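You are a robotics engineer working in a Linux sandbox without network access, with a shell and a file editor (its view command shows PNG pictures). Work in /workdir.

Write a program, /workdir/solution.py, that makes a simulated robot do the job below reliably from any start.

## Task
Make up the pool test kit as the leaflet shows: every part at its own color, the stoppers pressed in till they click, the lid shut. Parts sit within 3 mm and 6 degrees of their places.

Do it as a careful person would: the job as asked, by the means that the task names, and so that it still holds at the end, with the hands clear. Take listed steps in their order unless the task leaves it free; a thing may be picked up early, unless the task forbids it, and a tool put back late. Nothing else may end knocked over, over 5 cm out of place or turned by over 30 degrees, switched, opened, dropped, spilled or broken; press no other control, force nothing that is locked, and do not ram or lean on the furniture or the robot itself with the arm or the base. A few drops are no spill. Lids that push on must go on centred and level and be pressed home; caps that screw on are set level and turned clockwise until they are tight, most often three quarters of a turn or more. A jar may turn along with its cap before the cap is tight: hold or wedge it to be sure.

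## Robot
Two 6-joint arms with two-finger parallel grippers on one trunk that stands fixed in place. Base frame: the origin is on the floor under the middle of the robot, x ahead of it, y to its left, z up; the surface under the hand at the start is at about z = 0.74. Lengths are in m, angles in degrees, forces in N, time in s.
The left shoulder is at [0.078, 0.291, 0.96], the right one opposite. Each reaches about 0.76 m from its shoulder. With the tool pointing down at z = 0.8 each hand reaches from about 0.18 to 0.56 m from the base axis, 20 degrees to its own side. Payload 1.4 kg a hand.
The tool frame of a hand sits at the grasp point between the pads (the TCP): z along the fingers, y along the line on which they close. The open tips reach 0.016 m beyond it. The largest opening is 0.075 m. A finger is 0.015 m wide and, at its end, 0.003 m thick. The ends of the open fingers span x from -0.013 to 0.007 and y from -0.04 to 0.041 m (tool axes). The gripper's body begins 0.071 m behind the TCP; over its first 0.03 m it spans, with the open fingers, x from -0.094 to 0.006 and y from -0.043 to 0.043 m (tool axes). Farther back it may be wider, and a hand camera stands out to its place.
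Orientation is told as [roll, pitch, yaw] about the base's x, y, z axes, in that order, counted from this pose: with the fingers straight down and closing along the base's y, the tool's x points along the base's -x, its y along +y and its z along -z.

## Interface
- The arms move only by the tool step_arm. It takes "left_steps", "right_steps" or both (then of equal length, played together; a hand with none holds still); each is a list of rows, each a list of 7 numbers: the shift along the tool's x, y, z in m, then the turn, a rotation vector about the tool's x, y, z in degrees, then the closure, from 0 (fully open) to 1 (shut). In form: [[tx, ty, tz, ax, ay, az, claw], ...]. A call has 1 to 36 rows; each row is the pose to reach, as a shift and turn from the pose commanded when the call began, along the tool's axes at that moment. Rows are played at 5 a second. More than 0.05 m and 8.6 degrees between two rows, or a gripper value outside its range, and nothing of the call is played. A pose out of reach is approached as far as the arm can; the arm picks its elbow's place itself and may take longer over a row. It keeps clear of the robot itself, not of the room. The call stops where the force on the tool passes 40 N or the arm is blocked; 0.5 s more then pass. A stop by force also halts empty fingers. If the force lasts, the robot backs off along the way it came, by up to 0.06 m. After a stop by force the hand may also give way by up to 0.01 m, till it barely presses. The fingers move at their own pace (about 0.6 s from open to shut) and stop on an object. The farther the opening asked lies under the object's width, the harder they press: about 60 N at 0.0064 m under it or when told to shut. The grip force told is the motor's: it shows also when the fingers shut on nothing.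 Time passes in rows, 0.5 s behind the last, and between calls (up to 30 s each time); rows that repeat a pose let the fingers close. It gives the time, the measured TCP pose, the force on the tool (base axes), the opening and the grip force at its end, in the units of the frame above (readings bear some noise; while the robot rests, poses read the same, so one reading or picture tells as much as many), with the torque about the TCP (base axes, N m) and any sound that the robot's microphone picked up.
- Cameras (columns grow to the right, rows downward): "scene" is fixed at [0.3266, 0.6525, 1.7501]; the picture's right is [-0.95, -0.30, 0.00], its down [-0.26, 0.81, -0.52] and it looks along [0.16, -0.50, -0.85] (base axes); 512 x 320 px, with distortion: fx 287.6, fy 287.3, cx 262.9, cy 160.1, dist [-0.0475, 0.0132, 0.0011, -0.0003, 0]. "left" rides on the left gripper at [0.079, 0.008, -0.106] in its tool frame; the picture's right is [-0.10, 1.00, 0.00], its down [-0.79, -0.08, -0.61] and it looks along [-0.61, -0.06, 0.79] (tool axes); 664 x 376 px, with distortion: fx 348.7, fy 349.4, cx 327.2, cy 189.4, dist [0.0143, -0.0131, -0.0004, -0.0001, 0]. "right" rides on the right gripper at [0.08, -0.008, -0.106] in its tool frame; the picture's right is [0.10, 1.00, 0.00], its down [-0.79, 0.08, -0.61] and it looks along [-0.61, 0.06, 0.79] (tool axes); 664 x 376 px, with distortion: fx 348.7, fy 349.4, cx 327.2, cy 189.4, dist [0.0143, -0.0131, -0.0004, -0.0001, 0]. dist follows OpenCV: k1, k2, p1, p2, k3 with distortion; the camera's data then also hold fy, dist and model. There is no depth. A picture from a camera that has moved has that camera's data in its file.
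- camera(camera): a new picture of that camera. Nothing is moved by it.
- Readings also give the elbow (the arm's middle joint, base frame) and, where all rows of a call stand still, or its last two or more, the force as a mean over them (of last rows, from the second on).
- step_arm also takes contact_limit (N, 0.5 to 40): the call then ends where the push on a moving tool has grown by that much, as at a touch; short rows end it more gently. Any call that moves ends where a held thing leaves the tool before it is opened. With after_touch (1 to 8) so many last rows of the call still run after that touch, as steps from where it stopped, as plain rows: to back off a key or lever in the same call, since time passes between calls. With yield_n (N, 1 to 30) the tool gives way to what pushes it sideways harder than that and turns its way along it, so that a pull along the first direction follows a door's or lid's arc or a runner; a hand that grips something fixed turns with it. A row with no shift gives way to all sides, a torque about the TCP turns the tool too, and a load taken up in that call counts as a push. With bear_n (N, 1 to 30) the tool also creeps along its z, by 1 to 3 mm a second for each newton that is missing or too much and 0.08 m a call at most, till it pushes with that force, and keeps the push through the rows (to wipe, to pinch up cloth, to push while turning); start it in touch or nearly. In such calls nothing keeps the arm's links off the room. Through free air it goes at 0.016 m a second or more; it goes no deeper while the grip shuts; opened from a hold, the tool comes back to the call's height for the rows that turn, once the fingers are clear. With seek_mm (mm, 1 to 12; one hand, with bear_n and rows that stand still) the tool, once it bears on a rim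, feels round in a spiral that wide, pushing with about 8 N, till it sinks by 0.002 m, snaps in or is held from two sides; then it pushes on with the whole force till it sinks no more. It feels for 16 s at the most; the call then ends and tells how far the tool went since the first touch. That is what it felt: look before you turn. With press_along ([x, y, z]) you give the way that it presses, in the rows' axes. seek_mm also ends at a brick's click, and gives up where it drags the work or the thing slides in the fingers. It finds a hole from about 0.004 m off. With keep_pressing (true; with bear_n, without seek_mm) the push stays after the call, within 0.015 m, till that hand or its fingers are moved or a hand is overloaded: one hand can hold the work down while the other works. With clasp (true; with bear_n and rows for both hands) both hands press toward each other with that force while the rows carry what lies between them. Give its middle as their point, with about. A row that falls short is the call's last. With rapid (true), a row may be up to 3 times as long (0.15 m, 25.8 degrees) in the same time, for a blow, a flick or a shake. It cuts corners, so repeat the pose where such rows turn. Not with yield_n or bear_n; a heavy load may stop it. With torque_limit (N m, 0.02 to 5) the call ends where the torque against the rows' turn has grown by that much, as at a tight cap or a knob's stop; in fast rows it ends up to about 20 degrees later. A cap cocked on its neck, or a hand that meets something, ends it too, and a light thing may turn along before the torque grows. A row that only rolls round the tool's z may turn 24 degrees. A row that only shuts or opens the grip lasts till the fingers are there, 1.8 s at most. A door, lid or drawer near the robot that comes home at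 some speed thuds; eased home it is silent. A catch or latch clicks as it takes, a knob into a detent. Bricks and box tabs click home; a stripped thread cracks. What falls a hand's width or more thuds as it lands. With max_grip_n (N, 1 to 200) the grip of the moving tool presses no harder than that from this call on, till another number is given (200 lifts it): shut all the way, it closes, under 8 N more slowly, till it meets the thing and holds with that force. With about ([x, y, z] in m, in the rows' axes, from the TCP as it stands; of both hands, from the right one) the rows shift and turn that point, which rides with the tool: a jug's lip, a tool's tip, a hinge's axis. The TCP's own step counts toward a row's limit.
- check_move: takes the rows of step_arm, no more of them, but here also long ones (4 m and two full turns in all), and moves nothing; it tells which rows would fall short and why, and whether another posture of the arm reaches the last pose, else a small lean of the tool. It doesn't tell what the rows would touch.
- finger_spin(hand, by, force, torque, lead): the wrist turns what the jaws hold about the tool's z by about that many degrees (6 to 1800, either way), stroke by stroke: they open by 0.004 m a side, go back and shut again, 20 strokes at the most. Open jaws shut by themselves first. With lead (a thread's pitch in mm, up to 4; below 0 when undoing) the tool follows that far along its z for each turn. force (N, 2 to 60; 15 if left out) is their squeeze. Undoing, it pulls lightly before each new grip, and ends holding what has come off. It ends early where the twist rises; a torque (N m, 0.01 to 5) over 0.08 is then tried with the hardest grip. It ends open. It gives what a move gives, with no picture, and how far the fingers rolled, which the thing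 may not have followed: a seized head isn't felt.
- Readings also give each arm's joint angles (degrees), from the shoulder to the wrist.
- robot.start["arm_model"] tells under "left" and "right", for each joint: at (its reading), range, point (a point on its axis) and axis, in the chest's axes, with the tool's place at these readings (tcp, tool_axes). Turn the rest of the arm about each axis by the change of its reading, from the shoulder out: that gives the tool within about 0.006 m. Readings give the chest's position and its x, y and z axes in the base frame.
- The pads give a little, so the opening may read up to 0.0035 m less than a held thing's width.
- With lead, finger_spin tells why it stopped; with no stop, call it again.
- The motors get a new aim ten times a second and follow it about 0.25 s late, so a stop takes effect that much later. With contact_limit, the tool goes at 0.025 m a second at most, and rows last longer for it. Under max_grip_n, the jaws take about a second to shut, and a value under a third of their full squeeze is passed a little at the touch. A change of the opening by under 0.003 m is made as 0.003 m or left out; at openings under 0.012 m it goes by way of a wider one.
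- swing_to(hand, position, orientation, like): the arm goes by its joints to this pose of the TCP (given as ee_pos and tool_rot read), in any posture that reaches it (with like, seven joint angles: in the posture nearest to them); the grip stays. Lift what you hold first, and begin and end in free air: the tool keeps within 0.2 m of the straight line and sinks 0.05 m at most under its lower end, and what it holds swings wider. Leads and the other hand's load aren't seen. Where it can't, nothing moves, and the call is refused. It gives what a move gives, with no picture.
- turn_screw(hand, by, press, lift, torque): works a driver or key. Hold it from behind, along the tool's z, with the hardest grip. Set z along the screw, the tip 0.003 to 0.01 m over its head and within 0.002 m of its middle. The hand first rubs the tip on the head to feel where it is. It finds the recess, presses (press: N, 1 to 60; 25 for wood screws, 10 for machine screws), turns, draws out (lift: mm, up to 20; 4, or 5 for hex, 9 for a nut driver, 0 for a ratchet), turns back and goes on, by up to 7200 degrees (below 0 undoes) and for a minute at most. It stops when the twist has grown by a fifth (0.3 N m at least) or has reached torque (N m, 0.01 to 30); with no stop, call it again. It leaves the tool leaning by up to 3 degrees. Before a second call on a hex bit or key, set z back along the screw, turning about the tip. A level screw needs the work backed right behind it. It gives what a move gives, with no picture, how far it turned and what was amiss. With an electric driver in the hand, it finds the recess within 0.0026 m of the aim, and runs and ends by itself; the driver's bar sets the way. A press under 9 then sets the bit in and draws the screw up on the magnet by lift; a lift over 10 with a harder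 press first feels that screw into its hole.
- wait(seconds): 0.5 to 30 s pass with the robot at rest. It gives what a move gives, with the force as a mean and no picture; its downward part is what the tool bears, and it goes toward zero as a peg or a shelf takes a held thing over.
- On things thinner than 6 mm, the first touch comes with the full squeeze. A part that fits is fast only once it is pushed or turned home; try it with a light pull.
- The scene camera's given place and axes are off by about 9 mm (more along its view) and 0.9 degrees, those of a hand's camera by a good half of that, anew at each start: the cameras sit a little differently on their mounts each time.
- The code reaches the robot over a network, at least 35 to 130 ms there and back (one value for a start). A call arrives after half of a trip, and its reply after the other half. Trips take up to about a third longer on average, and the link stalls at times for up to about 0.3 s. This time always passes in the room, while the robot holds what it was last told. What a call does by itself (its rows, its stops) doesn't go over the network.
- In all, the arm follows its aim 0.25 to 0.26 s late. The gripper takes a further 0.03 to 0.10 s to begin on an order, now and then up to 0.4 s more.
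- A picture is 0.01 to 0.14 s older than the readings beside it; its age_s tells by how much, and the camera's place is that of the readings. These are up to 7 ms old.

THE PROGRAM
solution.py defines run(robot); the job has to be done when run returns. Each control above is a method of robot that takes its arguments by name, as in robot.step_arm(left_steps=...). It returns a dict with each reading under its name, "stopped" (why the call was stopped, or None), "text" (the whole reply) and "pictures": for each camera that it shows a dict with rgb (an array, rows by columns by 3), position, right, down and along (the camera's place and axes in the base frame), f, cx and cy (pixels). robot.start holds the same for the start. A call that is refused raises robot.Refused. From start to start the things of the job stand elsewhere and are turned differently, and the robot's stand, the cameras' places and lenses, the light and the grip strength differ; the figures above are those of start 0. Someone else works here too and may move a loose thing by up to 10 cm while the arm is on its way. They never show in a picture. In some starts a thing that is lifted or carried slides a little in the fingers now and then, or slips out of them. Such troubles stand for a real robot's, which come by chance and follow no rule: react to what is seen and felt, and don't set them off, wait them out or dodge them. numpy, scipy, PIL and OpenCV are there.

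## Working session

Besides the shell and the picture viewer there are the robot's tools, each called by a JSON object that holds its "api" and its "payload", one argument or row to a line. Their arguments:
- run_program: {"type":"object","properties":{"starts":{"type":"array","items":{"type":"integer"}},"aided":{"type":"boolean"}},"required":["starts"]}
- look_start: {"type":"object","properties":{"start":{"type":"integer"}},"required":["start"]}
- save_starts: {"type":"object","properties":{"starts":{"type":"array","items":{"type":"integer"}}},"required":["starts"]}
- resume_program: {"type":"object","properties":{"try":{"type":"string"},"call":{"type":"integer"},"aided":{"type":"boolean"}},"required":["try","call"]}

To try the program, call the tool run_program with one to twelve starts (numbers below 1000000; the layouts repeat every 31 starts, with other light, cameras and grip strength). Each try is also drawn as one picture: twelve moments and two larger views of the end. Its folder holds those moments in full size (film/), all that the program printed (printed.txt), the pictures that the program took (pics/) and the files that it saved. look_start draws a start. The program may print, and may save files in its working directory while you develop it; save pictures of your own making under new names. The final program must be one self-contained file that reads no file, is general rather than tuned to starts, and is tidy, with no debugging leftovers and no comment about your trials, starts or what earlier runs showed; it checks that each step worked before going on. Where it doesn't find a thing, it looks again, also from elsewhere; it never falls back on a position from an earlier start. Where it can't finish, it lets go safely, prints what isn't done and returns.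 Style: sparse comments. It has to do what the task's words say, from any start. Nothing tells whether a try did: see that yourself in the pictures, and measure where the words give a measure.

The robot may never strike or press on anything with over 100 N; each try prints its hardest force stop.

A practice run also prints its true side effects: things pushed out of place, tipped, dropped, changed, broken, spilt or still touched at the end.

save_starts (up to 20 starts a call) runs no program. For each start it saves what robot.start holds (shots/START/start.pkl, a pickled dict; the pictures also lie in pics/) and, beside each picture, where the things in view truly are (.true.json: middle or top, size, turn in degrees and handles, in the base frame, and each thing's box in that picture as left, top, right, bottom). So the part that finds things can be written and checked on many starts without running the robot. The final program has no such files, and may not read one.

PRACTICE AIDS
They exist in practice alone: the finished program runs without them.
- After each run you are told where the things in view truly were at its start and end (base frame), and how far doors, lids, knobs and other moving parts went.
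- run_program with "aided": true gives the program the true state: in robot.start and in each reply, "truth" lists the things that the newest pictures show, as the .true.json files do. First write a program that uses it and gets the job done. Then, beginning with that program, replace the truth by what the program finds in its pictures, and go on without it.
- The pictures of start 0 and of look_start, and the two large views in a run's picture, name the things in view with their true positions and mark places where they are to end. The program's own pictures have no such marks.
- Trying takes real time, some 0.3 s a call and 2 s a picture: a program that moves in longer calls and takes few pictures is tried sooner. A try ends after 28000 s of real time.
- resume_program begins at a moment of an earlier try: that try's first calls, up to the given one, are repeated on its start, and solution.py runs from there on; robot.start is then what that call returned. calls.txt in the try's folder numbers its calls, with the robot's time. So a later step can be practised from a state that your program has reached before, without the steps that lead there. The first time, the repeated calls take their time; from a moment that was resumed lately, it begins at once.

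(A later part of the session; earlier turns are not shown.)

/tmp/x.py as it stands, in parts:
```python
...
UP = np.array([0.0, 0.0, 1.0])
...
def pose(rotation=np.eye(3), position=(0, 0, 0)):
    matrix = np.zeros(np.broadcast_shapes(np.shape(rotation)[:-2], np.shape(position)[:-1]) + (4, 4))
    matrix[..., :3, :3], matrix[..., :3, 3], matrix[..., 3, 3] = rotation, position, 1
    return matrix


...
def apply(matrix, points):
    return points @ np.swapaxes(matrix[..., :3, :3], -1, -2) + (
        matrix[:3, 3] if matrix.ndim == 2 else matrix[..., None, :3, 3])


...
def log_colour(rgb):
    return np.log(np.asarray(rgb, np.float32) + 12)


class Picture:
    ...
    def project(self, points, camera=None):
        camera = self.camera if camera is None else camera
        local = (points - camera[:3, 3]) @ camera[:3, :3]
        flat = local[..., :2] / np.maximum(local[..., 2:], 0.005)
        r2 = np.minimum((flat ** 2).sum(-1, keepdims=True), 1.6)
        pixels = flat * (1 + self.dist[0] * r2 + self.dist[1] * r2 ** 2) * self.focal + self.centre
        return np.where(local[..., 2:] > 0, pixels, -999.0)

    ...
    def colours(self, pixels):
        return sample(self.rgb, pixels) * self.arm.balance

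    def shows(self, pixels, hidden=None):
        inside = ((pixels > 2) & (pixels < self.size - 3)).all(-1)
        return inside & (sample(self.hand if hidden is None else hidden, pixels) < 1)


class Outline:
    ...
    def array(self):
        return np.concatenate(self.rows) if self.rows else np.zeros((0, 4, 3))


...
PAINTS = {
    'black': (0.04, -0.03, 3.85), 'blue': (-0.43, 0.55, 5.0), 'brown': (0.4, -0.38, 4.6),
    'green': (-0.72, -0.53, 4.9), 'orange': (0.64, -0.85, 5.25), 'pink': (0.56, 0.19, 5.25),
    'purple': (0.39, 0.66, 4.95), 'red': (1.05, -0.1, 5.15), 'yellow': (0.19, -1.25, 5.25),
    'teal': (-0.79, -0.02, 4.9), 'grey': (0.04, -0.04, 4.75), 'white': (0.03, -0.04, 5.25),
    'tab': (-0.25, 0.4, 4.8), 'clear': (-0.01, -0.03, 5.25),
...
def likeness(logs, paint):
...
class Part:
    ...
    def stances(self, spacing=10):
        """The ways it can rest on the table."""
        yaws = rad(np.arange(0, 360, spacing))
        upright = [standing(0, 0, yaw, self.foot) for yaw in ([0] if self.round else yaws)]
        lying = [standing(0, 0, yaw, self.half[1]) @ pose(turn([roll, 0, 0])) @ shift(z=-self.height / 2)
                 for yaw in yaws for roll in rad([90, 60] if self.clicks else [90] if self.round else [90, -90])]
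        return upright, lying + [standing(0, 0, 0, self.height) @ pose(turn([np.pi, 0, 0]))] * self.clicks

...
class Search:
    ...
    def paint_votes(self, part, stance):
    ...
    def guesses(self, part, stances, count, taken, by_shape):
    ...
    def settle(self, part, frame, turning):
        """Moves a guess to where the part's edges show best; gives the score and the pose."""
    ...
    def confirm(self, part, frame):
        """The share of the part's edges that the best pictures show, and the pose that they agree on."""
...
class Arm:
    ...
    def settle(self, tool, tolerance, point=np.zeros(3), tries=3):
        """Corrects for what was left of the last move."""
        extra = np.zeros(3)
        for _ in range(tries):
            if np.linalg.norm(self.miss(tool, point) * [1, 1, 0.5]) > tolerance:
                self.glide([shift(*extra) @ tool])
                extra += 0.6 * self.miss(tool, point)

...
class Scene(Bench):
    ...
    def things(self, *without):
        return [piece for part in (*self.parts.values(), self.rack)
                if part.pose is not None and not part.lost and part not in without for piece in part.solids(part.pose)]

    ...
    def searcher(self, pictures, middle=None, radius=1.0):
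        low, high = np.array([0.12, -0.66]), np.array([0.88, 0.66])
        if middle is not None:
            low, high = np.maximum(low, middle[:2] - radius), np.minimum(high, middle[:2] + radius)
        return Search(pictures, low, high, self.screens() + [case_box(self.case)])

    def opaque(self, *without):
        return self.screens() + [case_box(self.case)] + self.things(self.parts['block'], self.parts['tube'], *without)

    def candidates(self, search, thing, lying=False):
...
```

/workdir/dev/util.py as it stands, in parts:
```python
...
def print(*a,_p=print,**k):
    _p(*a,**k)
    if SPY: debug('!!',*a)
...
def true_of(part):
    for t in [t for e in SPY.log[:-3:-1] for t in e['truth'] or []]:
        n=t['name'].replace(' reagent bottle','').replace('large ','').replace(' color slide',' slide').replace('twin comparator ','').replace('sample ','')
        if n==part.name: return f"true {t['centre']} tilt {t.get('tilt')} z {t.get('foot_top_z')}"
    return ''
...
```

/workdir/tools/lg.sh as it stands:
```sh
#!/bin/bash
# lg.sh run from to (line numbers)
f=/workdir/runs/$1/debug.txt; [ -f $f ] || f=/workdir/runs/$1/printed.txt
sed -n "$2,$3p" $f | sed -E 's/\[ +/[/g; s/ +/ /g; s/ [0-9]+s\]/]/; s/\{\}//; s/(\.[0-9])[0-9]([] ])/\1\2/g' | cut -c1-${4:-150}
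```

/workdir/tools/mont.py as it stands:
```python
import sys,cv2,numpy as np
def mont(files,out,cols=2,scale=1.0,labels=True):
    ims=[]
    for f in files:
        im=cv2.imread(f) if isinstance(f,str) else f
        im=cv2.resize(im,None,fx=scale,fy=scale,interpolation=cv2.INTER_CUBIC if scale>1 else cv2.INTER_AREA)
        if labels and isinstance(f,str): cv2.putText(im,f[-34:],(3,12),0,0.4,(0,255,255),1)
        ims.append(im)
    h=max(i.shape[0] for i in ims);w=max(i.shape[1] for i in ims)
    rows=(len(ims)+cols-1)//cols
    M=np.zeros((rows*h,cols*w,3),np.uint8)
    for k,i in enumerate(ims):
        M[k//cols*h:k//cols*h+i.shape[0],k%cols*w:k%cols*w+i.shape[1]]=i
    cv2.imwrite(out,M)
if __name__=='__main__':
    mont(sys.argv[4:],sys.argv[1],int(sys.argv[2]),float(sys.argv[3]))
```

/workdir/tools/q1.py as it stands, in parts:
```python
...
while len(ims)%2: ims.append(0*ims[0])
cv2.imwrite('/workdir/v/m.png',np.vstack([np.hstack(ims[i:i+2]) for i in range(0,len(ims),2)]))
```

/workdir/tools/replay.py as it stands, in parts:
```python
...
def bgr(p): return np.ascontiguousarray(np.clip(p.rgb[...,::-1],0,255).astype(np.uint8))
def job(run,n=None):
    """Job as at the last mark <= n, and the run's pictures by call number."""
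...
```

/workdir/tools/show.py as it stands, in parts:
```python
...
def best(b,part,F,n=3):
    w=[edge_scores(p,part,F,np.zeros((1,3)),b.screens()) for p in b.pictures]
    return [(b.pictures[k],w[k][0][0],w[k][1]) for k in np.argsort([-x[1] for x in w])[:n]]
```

{"api": "run_program", "payload": {
  "starts": [64,68,72,73,74,75,76,77],
  "aided": true
}}

```text
start 64: the program ran to its end; ended at 1113 s after 649 calls; force stops 0; side effects: none; picture: runs/065_start64/film.png
truly, at the start (base frame, m): green reagent bottle middle [0.469, 0.387, 0.782], turned 90.0 degrees; red reagent bottle middle [0.315, 0.079, 0.782], turned -32.0 degrees; purple reagent bottle middle [0.51, 0.266, 0.782], turned 38.0 degrees; yellow reagent bottle middle [0.312, 0.33, 0.782], turned 14.0 degrees; black reagent bottle middle [0.277, 0.241, 0.782], turned 136.0 degrees; blue reagent bottle middle [0.43, 0.297, 0.782], turned 158.0 degrees; pink reagent bottle middle [0.42, 0.433, 0.782], turned 64.0 degrees; orange reagent bottle middle [0.345, 0.49, 0.782], turned -31.0 degrees; large brown reagent bottle middle [0.574, -0.364, 0.788], turned 78.0 degrees; large white reagent bottle middle [0.54, -0.261, 0.788], turned 29.0 degrees; twin comparator block middle [0.425, -0.22, 0.78], turned 78.0 degrees; red color slide middle [0.609, -0.093, 0.79], turned -110.0 degrees; yellow color slide middle [0.625, -0.046, 0.79], turned -110.0 degrees; sample tube middle [0.344, -0.281, 0.778], turned -63.0 degrees; stirrer middle [0.594, -0.14, 0.792], turned -110.0 degrees; red stopper middle [0.407, -0.327, 0.751], turned 132.0 degrees
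truly, at the end (base frame, m): green reagent bottle middle [0.443, 0.147, 0.786], turned 72.0 degrees; red reagent bottle middle [0.495, 0.193, 0.786], turned -40.0 degrees; purple reagent bottle middle [0.443, 0.055, 0.786], turned 40.0 degrees; yellow reagent bottle middle [0.494, 0.055, 0.786], turned -44.0 degrees; black reagent bottle middle [0.495, 0.1, 0.786], turned 167.0 degrees; blue reagent bottle middle [0.443, 0.101, 0.786], turned 131.0 degrees; pink reagent bottle middle [0.443, 0.193, 0.786], turned -4.0 degrees; orange reagent bottle middle [0.495, 0.148, 0.786], turned -89.0 degrees; large brown reagent bottle middle [0.492, 0.009, 0.792], turned 160.0 degrees; large white reagent bottle middle [0.492, -0.04, 0.792], turned 60.0 degrees; twin comparator block middle [0.387, 0.075, 0.784], turned -90.0 degrees; red color slide middle [0.387, 0.09, 0.796], turned -90.0 degrees; yellow color slide middle [0.388, 0.061, 0.796], turned -90.0 degrees; sample tube middle [0.44, 0.01, 0.782], turned -31.0 degrees; red stopper middle [0.387, 0.115, 0.827], turned -146.0 degrees; yellow stopper middle [0.387, 0.035, 0.827], turned -97.0 degrees
The kit is made up and its lid is shut.

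start 68: the program ran to its end; ended at 1215 s after 677 calls; force stops 0; side effects: none; picture: runs/065_start68/film.png
truly, at the start (base frame, m): green reagent bottle middle [0.558, 0.389, 0.782], turned 62.0 degrees; red reagent bottle middle [0.363, -0.004, 0.782], turned 24.0 degrees; purple reagent bottle middle [0.448, 0.401, 0.782], turned 42.0 degrees; yellow reagent bottle middle [0.625, 0.269, 0.782], turned 42.0 degrees; black reagent bottle middle [0.377, 0.439, 0.782], turned -2.0 degrees; blue reagent bottle middle [0.403, 0.256, 0.782], turned -56.0 degrees; pink reagent bottle middle [0.507, 0.281, 0.782], turned 128.0 degrees; orange reagent bottle middle [0.374, 0.167, 0.782], turned 116.0 degrees; large brown reagent bottle middle [0.598, -0.338, 0.788], turned 37.0 degrees; large white reagent bottle middle [0.694, -0.385, 0.788], turned 25.0 degrees; twin comparator block middle [0.653, -0.229, 0.78], turned 82.0 degrees; red color slide middle [0.51, -0.275, 0.79], turned -76.0 degrees; yellow color slide middle [0.498, -0.226, 0.79], turned -76.0 degrees; sample tube middle [0.411, -0.218, 0.778], turned 26.0 degrees; stirrer middle [0.524, -0.323, 0.792], turned -76.0 degrees; red stopper middle [0.342, -0.248, 0.751], turned 8.0 degrees
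truly, at the end (base frame, m): green reagent bottle middle [0.493, 0.097, 0.786], turned 25.0 degrees; red reagent bottle middle [0.546, 0.144, 0.786], turned 16.0 degrees; purple reagent bottle middle [0.493, 0.004, 0.786], turned -16.0 degrees; yellow reagent bottle middle [0.545, 0.005, 0.786], turned 4.0 degrees; black reagent bottle middle [0.545, 0.051, 0.786], turned -59.0 degrees; blue reagent bottle middle [0.493, 0.051, 0.786], turned -84.0 degrees; pink reagent bottle middle [0.493, 0.142, 0.786], turned 70.0 degrees; orange reagent bottle middle [0.545, 0.097, 0.786], turned 108.0 degrees; large brown reagent bottle middle [0.541, -0.042, 0.792], turned 119.0 degrees; large white reagent bottle middle [0.54, -0.092, 0.792], turned 83.0 degrees; twin comparator block middle [0.438, 0.026, 0.784], turned -90.0 degrees; red color slide middle [0.438, 0.04, 0.796], turned -90.0 degrees; yellow color slide middle [0.438, 0.011, 0.796], turned -89.0 degrees; sample tube middle [0.491, -0.04, 0.782], turned 38.0 degrees; stirrer middle [0.49, -0.091, 0.79], turned -42.0 degrees; red stopper middle [0.438, 0.066, 0.827], turned 69.0 degrees
The kit is made up and its lid is shut.

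start 72: the program ran to its end; ended at 1146 s after 682 calls; force stops 0; side effects: none; picture: runs/065_start72/film.png
truly, at the start (base frame, m): green reagent bottle middle [0.38, 0.346, 0.782], turned -154.0 degrees; red reagent bottle middle [0.606, 0.401, 0.782], turned -144.0 degrees; purple reagent bottle middle [0.606, 0.133, 0.782], turned 59.0 degrees; yellow reagent bottle middle [0.44, 0.375, 0.782], turned 12.0 degrees; black reagent bottle middle [0.337, 0.201, 0.782], turned 126.0 degrees; blue reagent bottle middle [0.481, 0.268, 0.782], turned 100.0 degrees; pink reagent bottle middle [0.335, 0.409, 0.782], turned 176.0 degrees; orange reagent bottle middle [0.498, 0.189, 0.782], turned 22.0 degrees; large brown reagent bottle middle [0.432, -0.454, 0.788], turned 108.0 degrees; large white reagent bottle middle [0.467, -0.369, 0.788], turned -59.0 degrees; twin comparator block middle [0.304, -0.141, 0.78], turned -111.0 degrees; red color slide middle [0.57, -0.284, 0.79], turned -99.0 degrees; yellow color slide middle [0.578, -0.234, 0.79], turned -99.0 degrees; sample tube middle [0.406, -0.391, 0.778], turned -132.0 degrees; stirrer middle [0.563, -0.333, 0.792], turned -99.0 degrees; red stopper middle [0.411, -0.3, 0.751], turned 91.0 degrees
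truly, at the end (base frame, m): green reagent bottle middle [0.442, 0.046, 0.786], turned 163.0 degrees; red reagent bottle middle [0.494, 0.093, 0.786], turned 153.0 degrees; purple reagent bottle middle [0.442, -0.046, 0.786], turned 86.0 degrees; yellow reagent bottle middle [0.493, -0.045, 0.786], turned -40.0 degrees; black reagent bottle middle [0.493, 0.0, 0.786], turned 104.0 degrees; blue reagent bottle middle [0.442, 0.0, 0.786], turned 58.0 degrees; pink reagent bottle middle [0.442, 0.092, 0.786], turned 94.0 degrees; orange reagent bottle middle [0.494, 0.046, 0.786], turned -10.0 degrees; large brown reagent bottle middle [0.491, -0.091, 0.792], turned -164.0 degrees; large white reagent bottle middle [0.49, -0.142, 0.792], turned -2.0 degrees; twin comparator block middle [0.386, -0.024, 0.784], turned -90.0 degrees; red color slide middle [0.385, -0.01, 0.796], turned -90.0 degrees; yellow color slide middle [0.386, -0.039, 0.796], turned -90.0 degrees; sample tube middle [0.439, -0.09, 0.782], turned -86.0 degrees; stirrer middle [0.437, -0.141, 0.79], turned -72.0 degrees; red stopper middle [0.386, 0.016, 0.827], turned 168.0 degrees
stirrer: it sits askew.
yellow stopper: it was not between the fingers.
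The kit is made up and its lid is shut.

start 73: the program ran to its end; ended at 1060 s after 598 calls; force stops 0; side effects: none; picture: runs/065_start73/film.png
truly, at the start (base frame, m): green reagent bottle middle [0.35, 0.158, 0.782], turned 76.0 degrees; red reagent bottle middle [0.541, 0.34, 0.782], turned 119.0 degrees; purple reagent bottle middle [0.335, 0.305, 0.782], turned 144.0 degrees; yellow reagent bottle middle [0.572, 0.167, 0.782], turned -25.0 degrees; black reagent bottle middle [0.469, 0.216, 0.782], turned -177.0 degrees; blue reagent bottle middle [0.627, 0.12, 0.782], turned -160.0 degrees; pink reagent bottle middle [0.429, 0.148, 0.782], turned 139.0 degrees; orange reagent bottle middle [0.567, 0.234, 0.782], turned 29.0 degrees; large brown reagent bottle middle [0.501, -0.453, 0.788], turned -92.0 degrees; large white reagent bottle middle [0.647, -0.396, 0.788], turned 88.0 degrees; twin comparator block middle [0.334, -0.297, 0.78], turned 86.0 degrees; red color slide middle [0.674, -0.272, 0.79], turned -106.0 degrees; sample tube middle [0.341, -0.099, 0.778], turned -46.0 degrees; stirrer middle [0.662, -0.32, 0.792], turned -106.0 degrees; red stopper middle [0.411, -0.258, 0.751], turned -30.0 degrees; yellow stopper middle [0.366, -0.155, 0.751], turned -120.0 degrees
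truly, at the end (base frame, m): green reagent bottle middle [0.492, -0.004, 0.786], turned 57.0 degrees; red reagent bottle middle [0.545, 0.043, 0.786], turned 50.0 degrees; purple reagent bottle middle [0.493, -0.096, 0.786], turned 65.0 degrees; yellow reagent bottle middle [0.545, -0.096, 0.786], turned -54.0 degrees; black reagent bottle middle [0.544, -0.05, 0.786], turned 153.0 degrees; blue reagent bottle middle [0.492, -0.05, 0.786], turned -140.0 degrees; pink reagent bottle middle [0.492, 0.042, 0.786], turned 100.0 degrees; orange reagent bottle middle [0.544, -0.004, 0.786], turned 10.0 degrees; large brown reagent bottle middle [0.541, -0.142, 0.792], turned -12.0 degrees; large white reagent bottle middle [0.542, -0.192, 0.792], turned 149.0 degrees; twin comparator block middle [0.436, -0.076, 0.784], turned -90.0 degrees; red color slide middle [0.672, -0.27, 0.79], turned -106.0 degrees; yellow color slide middle [0.525, -0.166, 0.779], turned 15.0 degrees; sample tube middle [0.49, -0.14, 0.782], turned -70.0 degrees; stirrer middle [0.491, -0.192, 0.79], turned -82.0 degrees; red stopper middle [0.411, -0.258, 0.751], turned -30.0 degrees
yellow slide: the right arm was stopped: stopped in row 16 (right hand): the held thing left the tool; the commanded pose is now the measured one.
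Stopped: the yellow slide was not found. Not done: yellow slide, red slide, yellow stopper, red stopper, shutting the lid.

start 74: the program ran to its end; ended at 661 s after 354 calls; force stops 0; side effects: none; picture: runs/065_start74/film.png
truly, at the start (base frame, m): green reagent bottle middle [0.511, 0.155, 0.782], turned 107.0 degrees; red reagent bottle middle [0.51, 0.21, 0.782], turned -22.0 degrees; purple reagent bottle middle [0.436, 0.398, 0.782], turned -111.0 degrees; yellow reagent bottle middle [0.589, 0.387, 0.782], turned -4.0 degrees; black reagent bottle middle [0.301, 0.383, 0.782], turned 100.0 degrees; blue reagent bottle middle [0.331, 0.316, 0.782], turned -167.0 degrees; pink reagent bottle middle [0.37, 0.252, 0.782], turned 153.0 degrees; orange reagent bottle middle [0.568, 0.32, 0.782], turned 17.0 degrees; large brown reagent bottle middle [0.627, -0.289, 0.788], turned 76.0 degrees; large white reagent bottle middle [0.618, -0.407, 0.788], turned -37.0 degrees; twin comparator block middle [0.406, -0.49, 0.78], turned 26.0 degrees; red color slide middle [0.402, -0.269, 0.79], turned -118.0 degrees; yellow color slide middle [0.425, -0.224, 0.79], turned -118.0 degrees; sample tube middle [0.67, -0.149, 0.778], turned 48.0 degrees; stirrer middle [0.38, -0.314, 0.792], turned -118.0 degrees; red stopper middle [0.317, -0.42, 0.751], turned -12.0 degrees
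truly, at the end (base frame, m): green reagent bottle middle [0.511, 0.155, 0.782], turned 107.0 degrees; red reagent bottle middle [0.489, 0.092, 0.786], turned -24.0 degrees; purple reagent bottle middle [0.436, 0.398, 0.782], turned -111.0 degrees; yellow reagent bottle middle [0.489, -0.045, 0.786], turned -28.0 degrees; black reagent bottle middle [0.489, 0.0, 0.786], turned 18.0 degrees; blue reagent bottle middle [0.331, 0.316, 0.782], turned -167.0 degrees; pink reagent bottle middle [0.37, 0.252, 0.782], turned 153.0 degrees; orange reagent bottle middle [0.49, 0.046, 0.786], turned -25.0 degrees; large brown reagent bottle middle [0.677, -0.279, 0.758], turned 95.0 degrees; large white reagent bottle middle [0.488, -0.142, 0.792], turned 11.0 degrees; twin comparator block middle [0.406, -0.49, 0.78], turned 26.0 degrees; red color slide middle [0.402, -0.269, 0.79], turned -118.0 degrees; yellow color slide middle [0.425, -0.224, 0.79], turned -118.0 degrees; sample tube middle [0.67, -0.149, 0.778], turned 48.0 degrees; stirrer middle [0.38, -0.314, 0.792], turned -118.0 degrees; red stopper middle [0.317, -0.42, 0.751], turned -12.0 degrees
truly, parts that move: test kit lid turns from 0 (shut) to 110 (open) degrees: 110 at the start, 110 to 110 on the way, 110 at the end
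brown: the right arm was stopped: stopped in row 9 (right hand): the held thing left the tool; the commanded pose is now the measured one.
Stopped: the brown was not found. Not done: brown, purple, blue, green, pink, stirrer, tube, teal stopper, block, yellow slide, red slide, yellow stopper, red stopper, shutting the lid.

start 75: the program ran to its end; ended at 1144 s after 656 calls; force stops 0; side effects: none; picture: runs/065_start75/film.png
truly, at the start (base frame, m): green reagent bottle middle [0.403, 0.194, 0.782], turned -156.0 degrees; red reagent bottle middle [0.34, 0.168, 0.782], turned -16.0 degrees; purple reagent bottle middle [0.196, 0.175, 0.782], turned 0.0 degrees; yellow reagent bottle middle [0.445, 0.249, 0.782], turned 0.0 degrees; black reagent bottle middle [0.21, 0.039, 0.782], turned -165.0 degrees; blue reagent bottle middle [0.547, 0.231, 0.782], turned 139.0 degrees; pink reagent bottle middle [0.192, 0.103, 0.782], turned -79.0 degrees; orange reagent bottle middle [0.228, 0.263, 0.782], turned -128.0 degrees; large brown reagent bottle middle [0.575, -0.254, 0.788], turned 6.0 degrees; large white reagent bottle middle [0.609, -0.356, 0.788], turned -47.0 degrees; twin comparator block middle [0.194, -0.114, 0.78], turned -99.0 degrees; red color slide middle [0.398, -0.318, 0.79], turned -92.0 degrees; yellow color slide middle [0.4, -0.268, 0.79], turned -92.0 degrees; sample tube middle [0.423, -0.517, 0.778], turned 158.0 degrees; stirrer middle [0.398, -0.368, 0.792], turned -92.0 degrees; red stopper middle [0.324, -0.425, 0.751], turned -109.0 degrees
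truly, at the end (base frame, m): green reagent bottle middle [0.343, 0.046, 0.786], turned -176.0 degrees; red reagent bottle middle [0.395, 0.092, 0.786], turned -46.0 degrees; purple reagent bottle middle [0.343, -0.045, 0.786], turned -110.0 degrees; yellow reagent bottle middle [0.396, -0.044, 0.786], turned -30.0 degrees; black reagent bottle middle [0.394, 0.001, 0.786], turned 104.0 degrees; blue reagent bottle middle [0.344, 0.0, 0.786], turned 98.0 degrees; pink reagent bottle middle [0.342, 0.093, 0.786], turned -169.0 degrees; orange reagent bottle middle [0.394, 0.046, 0.786], turned -77.0 degrees; large brown reagent bottle middle [0.393, -0.09, 0.792], turned 56.0 degrees; large white reagent bottle middle [0.393, -0.142, 0.792], turned -8.0 degrees; twin comparator block middle [0.288, -0.025, 0.784], turned -90.0 degrees; red color slide middle [0.289, -0.01, 0.796], turned -90.0 degrees; yellow color slide middle [0.289, -0.039, 0.796], turned -90.0 degrees; sample tube middle [0.342, -0.091, 0.782], turned -132.0 degrees; stirrer middle [0.34, -0.142, 0.79], turned -51.0 degrees; red stopper middle [0.288, 0.015, 0.827], turned -29.0 degrees
yellow stopper: it was not where it had been.
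The kit is made up and its lid is shut.

start 76: the program ran to its end; ended at 1275 s after 719 calls; force stops 0; side effects: none; picture: runs/065_start76/film.png
truly, at the start (base frame, m): green reagent bottle middle [0.463, 0.383, 0.782], turned -85.0 degrees; red reagent bottle middle [0.355, 0.019, 0.782], turned -96.0 degrees; purple reagent bottle middle [0.589, 0.239, 0.782], turned 178.0 degrees; yellow reagent bottle middle [0.44, 0.301, 0.782], turned 67.0 degrees; black reagent bottle middle [0.338, 0.079, 0.782], turned 14.0 degrees; blue reagent bottle middle [0.537, 0.232, 0.782], turned 173.0 degrees; pink reagent bottle middle [0.624, 0.4, 0.782], turned -170.0 degrees; orange reagent bottle middle [0.576, 0.344, 0.782], turned -161.0 degrees; large brown reagent bottle middle [0.55, -0.422, 0.788], turned 110.0 degrees; large white reagent bottle middle [0.619, -0.254, 0.788], turned -121.0 degrees; twin comparator block middle [0.781, -0.133, 0.78], turned -28.0 degrees; red color slide middle [0.489, -0.252, 0.79], turned -94.0 degrees; yellow color slide middle [0.493, -0.202, 0.79], turned -94.0 degrees; sample tube middle [0.369, -0.146, 0.778], turned 8.0 degrees; stirrer middle [0.488, -0.302, 0.792], turned -94.0 degrees; red stopper middle [0.351, -0.256, 0.751], turned 61.0 degrees
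truly, at the end (base frame, m): green reagent bottle middle [0.493, 0.097, 0.786], turned -125.0 degrees; red reagent bottle middle [0.544, 0.142, 0.786], turned -96.0 degrees; purple reagent bottle middle [0.493, 0.005, 0.786], turned 149.0 degrees; yellow reagent bottle middle [0.545, 0.005, 0.786], turned 38.0 degrees; black reagent bottle middle [0.545, 0.052, 0.786], turned 25.0 degrees; blue reagent bottle middle [0.493, 0.05, 0.786], turned 153.0 degrees; pink reagent bottle middle [0.493, 0.143, 0.786], turned 111.0 degrees; orange reagent bottle middle [0.545, 0.098, 0.786], turned 159.0 degrees; large brown reagent bottle middle [0.54, -0.039, 0.792], turned -160.0 degrees; large white reagent bottle middle [0.542, -0.091, 0.792], turned -120.0 degrees; twin comparator block middle [0.437, 0.026, 0.784], turned -90.0 degrees; red color slide middle [0.437, 0.041, 0.796], turned -90.0 degrees; yellow color slide middle [0.437, 0.012, 0.796], turned -91.0 degrees; sample tube middle [0.491, -0.04, 0.782], turned 17.0 degrees; stirrer middle [0.489, -0.09, 0.79], turned -72.0 degrees; red stopper middle [0.437, 0.066, 0.827], turned 110.0 degrees
stirrer: it sits askew.
block: it was not where it had been.
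The kit is made up and its lid is shut.

start 77: the program ran to its end; ended at 1008 s after 621 calls; force stops 0; side effects: none; picture: runs/065_start77/film.png
truly, at the start (base frame, m): green reagent bottle middle [0.353, 0.077, 0.782], turned -118.0 degrees; red reagent bottle middle [0.545, 0.24, 0.782], turned 147.0 degrees; purple reagent bottle middle [0.368, 0.133, 0.782], turned -76.0 degrees; yellow reagent bottle middle [0.568, 0.166, 0.782], turned 87.0 degrees; black reagent bottle middle [0.421, 0.424, 0.782], turned 115.0 degrees; blue reagent bottle middle [0.452, 0.336, 0.782], turned -33.0 degrees; pink reagent bottle middle [0.536, 0.335, 0.782], turned -95.0 degrees; orange reagent bottle middle [0.354, 0.212, 0.782], turned 64.0 degrees; large brown reagent bottle middle [0.481, -0.216, 0.788], turned 58.0 degrees; large white reagent bottle middle [0.517, -0.414, 0.788], turned -7.0 degrees; twin comparator block middle [0.683, -0.333, 0.78], turned -174.0 degrees; red color slide middle [0.576, -0.274, 0.79], turned -84.0 degrees; yellow color slide middle [0.571, -0.224, 0.79], turned -84.0 degrees; sample tube middle [0.401, -0.225, 0.778], turned 167.0 degrees; stirrer middle [0.583, -0.323, 0.792], turned -84.0 degrees; red stopper middle [0.337, -0.227, 0.751], turned -58.0 degrees
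truly, at the end (base frame, m): green reagent bottle middle [0.493, 0.046, 0.786], turned -120.0 degrees; red reagent bottle middle [0.545, 0.093, 0.786], turned 94.0 degrees; purple reagent bottle middle [0.493, -0.044, 0.786], turned -99.0 degrees; yellow reagent bottle middle [0.545, -0.046, 0.786], turned 55.0 degrees; black reagent bottle middle [0.545, 0.001, 0.786], turned 63.0 degrees; blue reagent bottle middle [0.493, 0.001, 0.786], turned -75.0 degrees; pink reagent bottle middle [0.493, 0.093, 0.786], turned -157.0 degrees; orange reagent bottle middle [0.545, 0.046, 0.786], turned 51.0 degrees; large brown reagent bottle middle [0.542, -0.091, 0.792], turned 106.0 degrees; large white reagent bottle middle [0.541, -0.141, 0.792], turned 41.0 degrees; twin comparator block middle [0.438, -0.024, 0.784], turned -90.0 degrees; red color slide middle [0.438, -0.01, 0.796], turned -90.0 degrees; yellow color slide middle [0.437, -0.039, 0.796], turned -90.0 degrees; sample tube middle [0.491, -0.09, 0.782], turned 172.0 degrees; stirrer middle [0.491, -0.14, 0.79], turned -50.0 degrees; red stopper middle [0.438, 0.016, 0.827], turned 0.0 degrees
The kit is made up and its lid is shut.
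```

```bash
cd /workdir; n=$(grep -n "brown right\|brown left" runs/065_start74/debug.txt | head -1 | cut -d: -f1); tools/lg.sh 065_start74 $n $((n+40)) 170 | grep -v "^ \(File\|job\|~\|self\|raise\)"; n=$(grep -n "yellow slide right" runs/065_start73/debug.txt | head -1 | cut -d: -f1); tools/lg.sh 065_start73 $n $((n+32)) 170 | grep -v "^ \(File\|job\|~\|self\|raise\)"; grep -l "left the tool" runs/*/printed.txt | wc -l;  grep -H "left the tool" runs/0[4-6]*/printed.txt | cut -c1-100
```

```text
[212] brown right tilt 30.0 0.036 lid False open 0.06
[215] seen 0.867 111 [0.8 -2.0 -0.6 -3.4 0.2 -0.7]
[219] seen 0.803 98 [0.2 0.3 -0.6 0.6 3.0 73.9 ]
[220] gap 34.5 [-0.2 0.5 0.7]
[221] !! brown: the right arm was stopped: stopped in row 9 (right hand): the held thing left the tool; the commanded pose is now the measured one.
[222] survey 5 0.0 0.0
[237] candidates brown ['0.0 0.441,-0.518 0', '0.0 0.462,-0.493 0', '0.0 0.463,-0.215 2']
[237] closer []
[237] survey 6 0.533 0.222
[255] candidates brown ['0.2 0.279,-0.363 0', '0.1 0.301,-0.337 2', '0.1 0.320,-0.310 0']
[255] closer []
[255] survey 12 0.118 0.037
[293] candidates brown ['0.1 0.372,-0.216 2', '0.1 0.285,-0.359 0', '0.1 0.390,-0.193 2']
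[293] closer []
[296] tab 0.0 18
[298] led 0.0 [-5.2 -1.7 -3.1] [2.7 0.2 0.4] 
[298] survey 5 0.4 0.089
[313] candidates brown ['0.1 0.622,-0.177 0', '0.1 0.624,-0.238 0', '0.1 0.596,-0.149 0']
[313] closer []
[315] raised 0.0 [1.5 1.2 2.7] [-7.7 -5.5 -2.9] 
[317] released 
[322] tab 0.0 18
[324] led 0.0 [-3.4 1.5 -1.6] [1.4 -0.9 -0.2] 
[324] survey 5 0.178 0.0
[339] candidates brown ['0.3 0.626,-0.004 2', '0.2 0.615,0.104 2', '0.1 0.615,0.136 2']
[339] survey 3 0.0 0.0
[348] closer ['0.2 0.625,0.000 2']
[350] raised 0.0 [0.4 0.3 0.9] [-2.6 2.1 -0.9] 
[352] released 
[354] Traceback (most recent call last):
<run_path>.Stuck: the brown was not found

[354] !! Stopped: the brown was not found. Not done: brown, purple, blue, green, pink, stirrer, tube, teal stopper, block, yellow slide, red slide, yellow stopper, red st
[451] yellow slide right tilt 45.0 0.022 lid True open 0.034
[455] tab 0.0 18
[457] led 0.0 [-1.5 0.5 1.1] [2.4 -2.2 -0.8] 
[460] seen 0.935 72 [-2.0 -5.9 -1.3 20.6 -14.5 -97.1]
[463] seen 0.938 76 [-0.9 1.5 0.0 -0.9 0.1 -45.4]
[464] gap 20.0 [-2.3 -0.6 0.7]
[467] held 0.642 68 -0.699 [-1.8 2.4 0.0 10.9 6.3 -2.3] true [0.688, -0.222, 0.889] tilt 2 z [0.845, 0.933]
[469] raised 0.0 [-0.5 -1.1 -0.4] [-4.3 3.7 -0.7] 
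[471] released 
[473] plan 1.009 entry 0.0 own 0.0 station 0 1
[474] !! yellow slide: the right arm was stopped: stopped in row 16 (right hand): the held thing left the tool; the commanded pose is now the measured one.
[475] survey 3 0.0 0.0
[486] candidates yellow slide ['0.1 0.362,-0.161 0', '0.1 0.573,-0.190 0', '0.0 0.306,-0.129 0']
[486] closer []
[486] survey 6 0.439 0.244
[506] candidates yellow slide ['0.1 0.360,-0.156 0', '0.1 0.369,-0.162 0', '0.0 0.427,-0.198 2']
[506] closer []
[506] survey 12 0.171 0.055
[544] candidates yellow slide ['0.1 0.441,-0.177 2', '0.1 0.370,-0.162 0', '0.0 0.580,-0.187 0']
[544] closer []
[548] tab 0.0 18
[550] led 0.0 [-1.3 -0.6 0.7] [0. -1.1 0.2] 
[550] survey 5 0.556 0.044
[565] candidates yellow slide ['-0.0 0.877,0.134 0']
[565] closer []
[567] raised 0.0 [-0.1 0.2 0.2] [-3.7 -1.8 -0.6] 
[569] released 
[575] tab 0.0 18
[577] led 0.0 [-2.8 0.7 0.5] [3.2 -2.8 -0.9] 
[577] survey 5 0.422 0.044
[592] candidates yellow slide ['0.0 0.482,-0.243 0']
[592] closer []
[594] raised 0.0 [-1.1 -0.4 -0.8] [3.2 -3.5 0.9] 
11
runs/040_start11/printed.txt:the right arm was stopped: stopped in row 6 (right hand): the held thin
runs/046_start7/printed.txt:the right arm was stopped: stopped in row 6 (right hand): the held thing
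runs/046_start7/printed.txt:the right arm was stopped: stopped in row 6 (right hand): the held thing
runs/047_start7/printed.txt:the right arm was stopped: stopped in row 5 (right hand): the held thing
runs/047_start7/printed.txt:the right arm was stopped: stopped in row 9 (right hand): the held thing
runs/053_start19/printed.txt:yellow slide: the left arm was stopped: stopped in row 3 (left hand): t
runs/065_start73/printed.txt:yellow slide: the right arm was stopped: stopped in row 16 (right hand)
runs/065_start74/printed.txt:brown: the right arm was stopped: stopped in row 9 (right hand): the he
```

```bash
cd /workdir && cat > tools/q7.py <<'EOF'
from replay import *
# q7 run "truth name" n0 n1: crops round the thing in the pictures that show it
S.debug=lambda*a:None
run,name,n0,n1=sys.argv[1],sys.argv[2],int(sys.argv[3]),int(sys.argv[4])
j,pics,L=job(run,n0);ims=[];last=None
for n,p in pics.items():
    if n0<=n<=n1:
        t=[t for t in p.truth or [] if name in t['name']]
        if t: last=t[0]
        if last is None: continue
        c=np.array(last['centre']);u=p.project(c)
        if p.shows(u[None])[0]:
            r=int(.09*p.focal[0]/np.linalg.norm(p.eye-c));im=cv2.getRectSubPix(bgr(p),(2*r,2*r),tuple(map(float,u)))
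            im=np.ascontiguousarray(cv2.resize(im,(300,300),interpolation=cv2.INTER_CUBIC)[::-1,::-1]);cv2.putText(im,f'{n} {np.linalg.norm(p.eye-c):.2f}',(3,15),0,.5,(0,0,255),1);ims.append(im)
print({k:v for k,v in last.items() if k in('centre','tilt','size','turn','turned','foot_top_z')},len(ims))
ims=ims[:10]
while len(ims)%5: ims.append(0*ims[0])
cv2.imwrite('/workdir/v/'+(sys.argv[5] if len(sys.argv)>5 else 'm')+'.png',np.vstack([np.hstack(ims[i:i+5]) for i in range(0,len(ims),5)]))
EOF
cd tools; rm -f ../v/m.png; python3 q7.py 065_start74 brown 222 300 a; python3 q7.py 065_start73 "yellow color" 475 548 b; python3 -c "
import cv2,numpy as np
cv2.imwrite('../v/m.png',np.vstack([cv2.imread('../v/a.png'),cv2.imread('../v/b.png')]))"
```

```text
{'centre': [0.677, -0.279, 0.758], 'size': [0.036, 0.036, 0.096], 'tilt': 90, 'foot_top_z': [0.732, 0.783]} 15
{'centre': [0.545, -0.17, 0.791], 'size': [0.022, 0.004, 0.088], 'tilt': 73, 'foot_top_z': [0.767, 0.815]} 11
```

View /workdir/v/m.png

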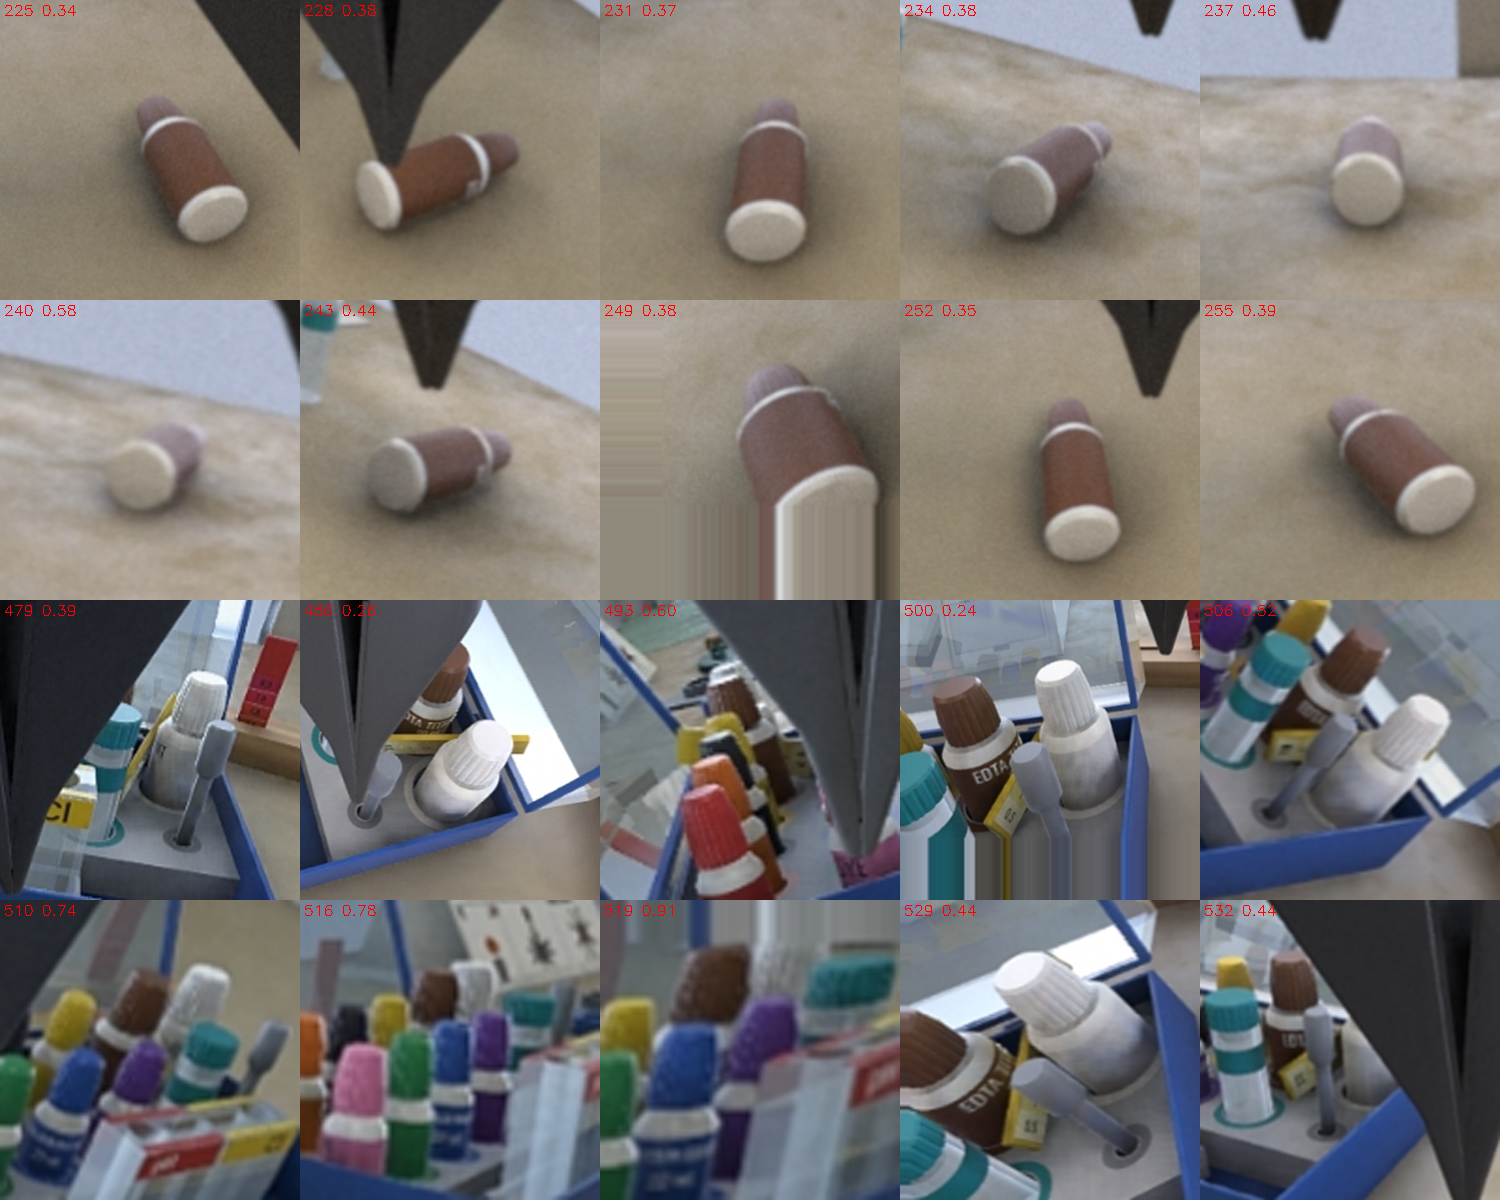

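```bash
cd /workdir && sed -n 1,39p src/d_parts.py; grep -n "class Turned" -A52 src/d_parts.py | sed -n 10,52p; grep -n "^def large_bottle" -A8 src/d_parts.py; tail -12 src/d_parts.py
```

```text
# ---------------------------------------------------------------- the parts

# Each paint's log red and log blue over green, and its usual log brightness, with the plate as white.
PAINTS = {
    'black': (0.04, -0.03, 3.85), 'blue': (-0.43, 0.55, 5.0), 'brown': (0.4, -0.38, 4.6),
    'green': (-0.72, -0.53, 4.9), 'orange': (0.64, -0.85, 5.25), 'pink': (0.56, 0.19, 5.25),
    'purple': (0.39, 0.66, 4.95), 'red': (1.05, -0.1, 5.15), 'yellow': (0.19, -1.25, 5.25),
    'teal': (-0.79, -0.02, 4.9), 'grey': (0.04, -0.04, 4.75), 'white': (0.03, -0.04, 5.25),
    'tab': (-0.25, 0.4, 4.8), 'clear': (-0.01, -0.03, 5.25),
    'glaring red': (0.42, 0.0, 5.6), 'glaring yellow': (0.05, -0.4, 5.8)}


def paling(paint):
    """What the light's sheen on a flat face does to a paint."""
    return np.array([-0.45 * PAINTS[paint][0], -0.45 * PAINTS[paint][1], 0.15])


def likeness(logs, paint):
    paint = np.asarray(paint, np.float32)
    u, v = logs[..., 0] - logs[..., 1], logs[..., 2] - logs[..., 1]
    depth = np.hypot(paint[..., 0], paint[..., 1])
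    share = np.clip((u * paint[..., 0] + v * paint[..., 1]) / depth ** 2, 0.6, 1.12)
    tint = ((u - share * paint[..., 0]) ** 2 + (v - share * paint[..., 1]) ** 2) / (0.06 + 0.06 * depth) ** 2
    brightest = np.maximum(np.maximum(logs[..., 0], logs[..., 1]), logs[..., 2])
    light = np.maximum(abs(brightest - paint[..., 2]) - 0.4 - np.minimum(depth, 0.7) / 2, 0) / 0.2
    return np.exp(-0.5 * (tint + light ** 2))


def edge_rating(inside, outside, contrast, paints):
    telling = np.clip(np.hypot(paints[..., 0], paints[..., 1]) / 0.4, 0.2, 0.9)
    return likeness(inside, paints) * (1 - telling * likeness(outside, paints)) * contrast / (contrast + 0.15)


def paint_edge(logs, centres, paints):
    """Rates steps at which an edge's own paint gives way to anything else."""
    contrast = np.linalg.norm(logs[:, centres + 3] - logs[:, centres - 3], axis=2)
    return edge_rating(logs[:, centres - 6], logs[:, centres + 6], contrast, paints[:, None])


81-        self.half = np.full(2, max(section[2] for section in self.sections))
82-        painted = [s for s in self.sections if s[4] not in (None, 'clear') and s[1] - s[0] > 0.005]
83-        self.probes = [(0.6 * (s[2] + s[3]) / 2 * np.array([x, y, 0]) + (s[0] + s[1]) / 2 * UP, s[4])
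84-                       for s in painted for x, y in ((1, 0), (0, 1), (-1, 0), (0, -1))]
85-
86-    def solids(self, frame):
87-        return [solid(frame, (-r0, -r0, z0), (r0, r0, z1), True) for z0, z1, r0, _, _ in self.sections]
88-
89-    def spheres(self):
90-        return np.array([(0, 0, z, r0) for z0, z1, r0, _, _ in self.sections
91-                         for z in np.arange(max(z0, r0), min(z1, self.height - 0.6 * r0), 0.6 * r0)]
92-                        + [(0, 0, self.height / 2, self.half[0])])
93-
94-    def outline(self, eye, spacing, glare):
95-        outline, distance, bearing = Outline(), np.hypot(*eye[:2]) + 1e-6, np.arctan2(eye[1], eye[0])
96-
97-        def ring(angles):
98-            return np.c_[np.cos(bearing + angles), np.sin(bearing + angles), 0 * angles]
99-
100-        for k, (z0, z1, r0, r1, paint) in enumerate(self.sections):
101-            if paint is None:
102-                continue
103-            slope = (r1 - r0) / (z1 - z0)
104-            limit = np.arccos(np.clip((r0 + slope * (eye[2] - z0)) / distance, -1, 1))
105-            if 0.3 < limit < 2.8:
106-                for out in ring(np.array([limit, -limit])):
107-                    outline.line(r0 * out + z0 * UP, r1 * out + z1 * UP, out, PAINTS[paint], spacing)
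108-            count = int(2 * np.pi * r0 / spacing / 1.5)
109-            angles = (np.arange(count) + 0.5) / count * 2 * np.pi - np.pi
110-            for z, radius, way, beside in ((z0, r0, -1, k - 1), (z1, r1, 1, k + 1)):
111-                other = self.sections[beside] if 0 <= beside < len(self.sections) else None
112-                joined = other is not None and other[2 + (way < 0)] > radius - 0.0015
113-                if way * (eye[2] - z) > 0 and not joined:
114-                    out = ring(angles[abs(angles) > limit + 0.1])
115-                    outline.add(radius * out + z * UP, np.cross(UP, out), out, PAINTS[paint] + glare * paling(paint))
116-                elif not (joined and (other[4] == paint or paint == 'clear')):
117-                    out = ring(angles[abs(angles) < limit - 0.25])
118-                    outline.add(radius * out + z * UP, np.cross(UP, out), way * UP, PAINTS[paint])
119-        rows = outline.array()
120-        wider = [solid(np.eye(4), (-s[2], -s[2], s[0]), (s[2], s[2], s[1]), True) for s in self.sections]
121-        shown = np.ones(len(rows), bool)
122-        for piece, section in zip(wider, self.sections):
123-            narrower = np.hypot(*rows[:, 0, :2].T) < section[2] - 0.002
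244:def large_bottle(name):
245-    if name == 'white':
246-        body = [(0, 1, 17, 18, name), (1, 64, 18, 18, name), (64, 67, 18, 16, name), (67, 70.7, 16, 12.8, None)]
247-    else:
248-        body = [(0, 7, 18, 18, None), (7, 61.4, 18, 18, name), (61.4, 70.7, 18, 12.8, None)]
249-    return Turned(name, body + [(70.7, 83, 12.8, 12.8, name), (83, 94, 12.8, 10.9, name), (94, 96, 10.9, 9.3, name)],
250-                  [(49, 36, 0), (78, 26, 2.5)], 1.05, 40)
251-
252-
        if lying and part.clicks:
            guesses = [shift(*apply(guess, part.height / 2 * UP)[:2], TABLE) @ stance
                       for guess in itertools.islice(guesses, 3) for stance in part.stances(20)[1]]
        settled = sorted((self.settle(part, guess, lying or not part.round) for guess in guesses), key=lambda r: -r[0])
        results = []
        for score, frame in settled:
            if score > 0.4 * settled[0][0] and len(results) < 5 and all(
                    np.linalg.norm(frame[:3, 3] - other[:3, 3]) > 0.012 for _, other in results):
                results.append(self.confirm(part, frame))
        return sorted(results, key=lambda result: -result[0])
```

```bash
cd /workdir/tools && cat > q8.py <<'EOF'
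from replay import *
S.debug=lambda*a:None
j,pics,L=job('065_start74',222);b=j.parts['brown'];b.lost=True
P=[p for n,p in pics.items() if 222<n<=237]
c=np.array([.677,-.279,.758]);s=j.searcher(P,np.array([.627,-.289,.8]),.22)
st=b.stances()[1];maps=np.array([s.paint_votes(b,x) for x in st]);best=maps.max(0)
i,k=np.unravel_index(best.argmax(),best.shape);print('best',best.max(),s.xs[i],s.ys[k],maps[:,i,k].argmax())
i,k=np.argmin(abs(s.xs-c[0])),np.argmin(abs(s.ys-c[1]));print('near',best[i-4:i+5:2,k-4:k+5:2])
print([(np.round(p*1e3),n) for p,n in b.probes])
for p in P:
    pts=c+np.array([[0,0,.01],[-.02,0,.01]]);col=p.colours(p.project(pts));print(col.round(),likeness(log_colour(col),PAINTS['brown']))
s.screens=j.opaque(b)
G=list(s.guesses(b,st,8,j.things(b),False));print([g[:2,3].round(3) for g in G])
for g in G[:2]:
    sc,f=s.settle(b,g,True);print(sc,apply(f,.048*UP),s.confirm(b,f)[0])
print([(round(a,2),f[:2,3]) for a,f in j.candidates(s,b,True)])
print([(p.name,p.pose[:2,3].round(3)) for p in j.parts.values() if not p.placed])
EOF
python3 q8.py
```

```text
best 0.586641 0.42300000000000004 -0.2729999999999998 16
near [[0.38 0.37 0.33 0.35 0.36]
 [0.37 0.37 0.35 0.37 0.35]
 [0.35 0.36 0.37 0.37 0.35]
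 [0.35 0.35 0.36 0.34 0.35]
 [0.35 0.34 0.35 0.34 0.33]]
[(array([11.,  0., 34.]), 'brown'), (array([ 0., 11., 34.]), 'brown'), (array([-11.,   0.,  34.]), 'brown'), (array([  0., -11.,  34.]), 'brown'), (array([ 8.,  0., 77.]), 'brown'), (array([ 0.,  8., 77.]), 'brown'), (array([-8.,  0., 77.]), 'brown'), (array([ 0., -8., 77.]), 'brown'), (array([ 7.,  0., 88.]), 'brown'), (array([ 0.,  7., 88.]), 'brown'), (array([-7.,  0., 88.]), 'brown'), (array([ 0., -7., 88.]), 'brown')]
[[210. 196. 192.]
 [118.  87.  69.]] [0.01 0.88]
[[144. 112.  95.]
 [149. 116.  96.]] [0.69 0.81]
[[170. 148. 140.]
 [138.  99.  88.]] [0.08 0.29]
[[195. 179. 173.]
 [201. 184. 174.]] [0.02 0.04]
[[222. 204. 205.]
 [205. 187. 191.]] [0.01 0.01]
[array([ 0.41, -0.33]), array([ 0.46, -0.2 ]), array([ 0.51, -0.2 ]), array([ 0.41, -0.31]), array([ 0.51, -0.27]), array([ 0.41, -0.36]), array([ 0.5 , -0.25]), array([ 0.45, -0.17])]
0.11688132413577638 [ 0.42 -0.28  0.76] 0.058450065864067674
0.11926258412169827 [ 0.43 -0.25  0.76] 0.07699586037762025
[(np.float64(0.08), array([ 0.4, -0.3])), (np.float64(0.05), array([ 0.42, -0.3 ])), (np.float64(0.04), array([ 0.61, -0.35])), (np.float64(0.04), array([ 0.46, -0.5 ])), (np.float64(0.03), array([ 0.43, -0.32])), (np.float64(0.03), array([ 0.45, -0.21])), (np.float64(0.02), array([ 0.43, -0.34])), (np.float64(0.01), array([ 0.42, -0.33])), (np.float64(0.0), array([ 0.41, -0.37])), (np.float64(-0.02), array([ 0.44, -0.18]))]
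[('brown', array([ 0.61, -0.3 ])), ('purple', array([0.44, 0.39])), ('blue', array([0.34, 0.32])), ('green', array([0.51, 0.15])), ('pink', array([0.37, 0.25])), ('stirrer', array([ 0.36, -0.32])), ('tube', array([ 0.67, -0.16])), ('teal stopper', array([ 0.35, -0.43])), ('block', array([ 0.39, -0.5 ])), ('yellow slide', array([ 0.41, -0.23])), ('red slide', array([ 0.39, -0.28])), ('yellow stopper', array([ 0.28, -0.32])), ('red stopper', array([ 0.3 , -0.43]))]
```

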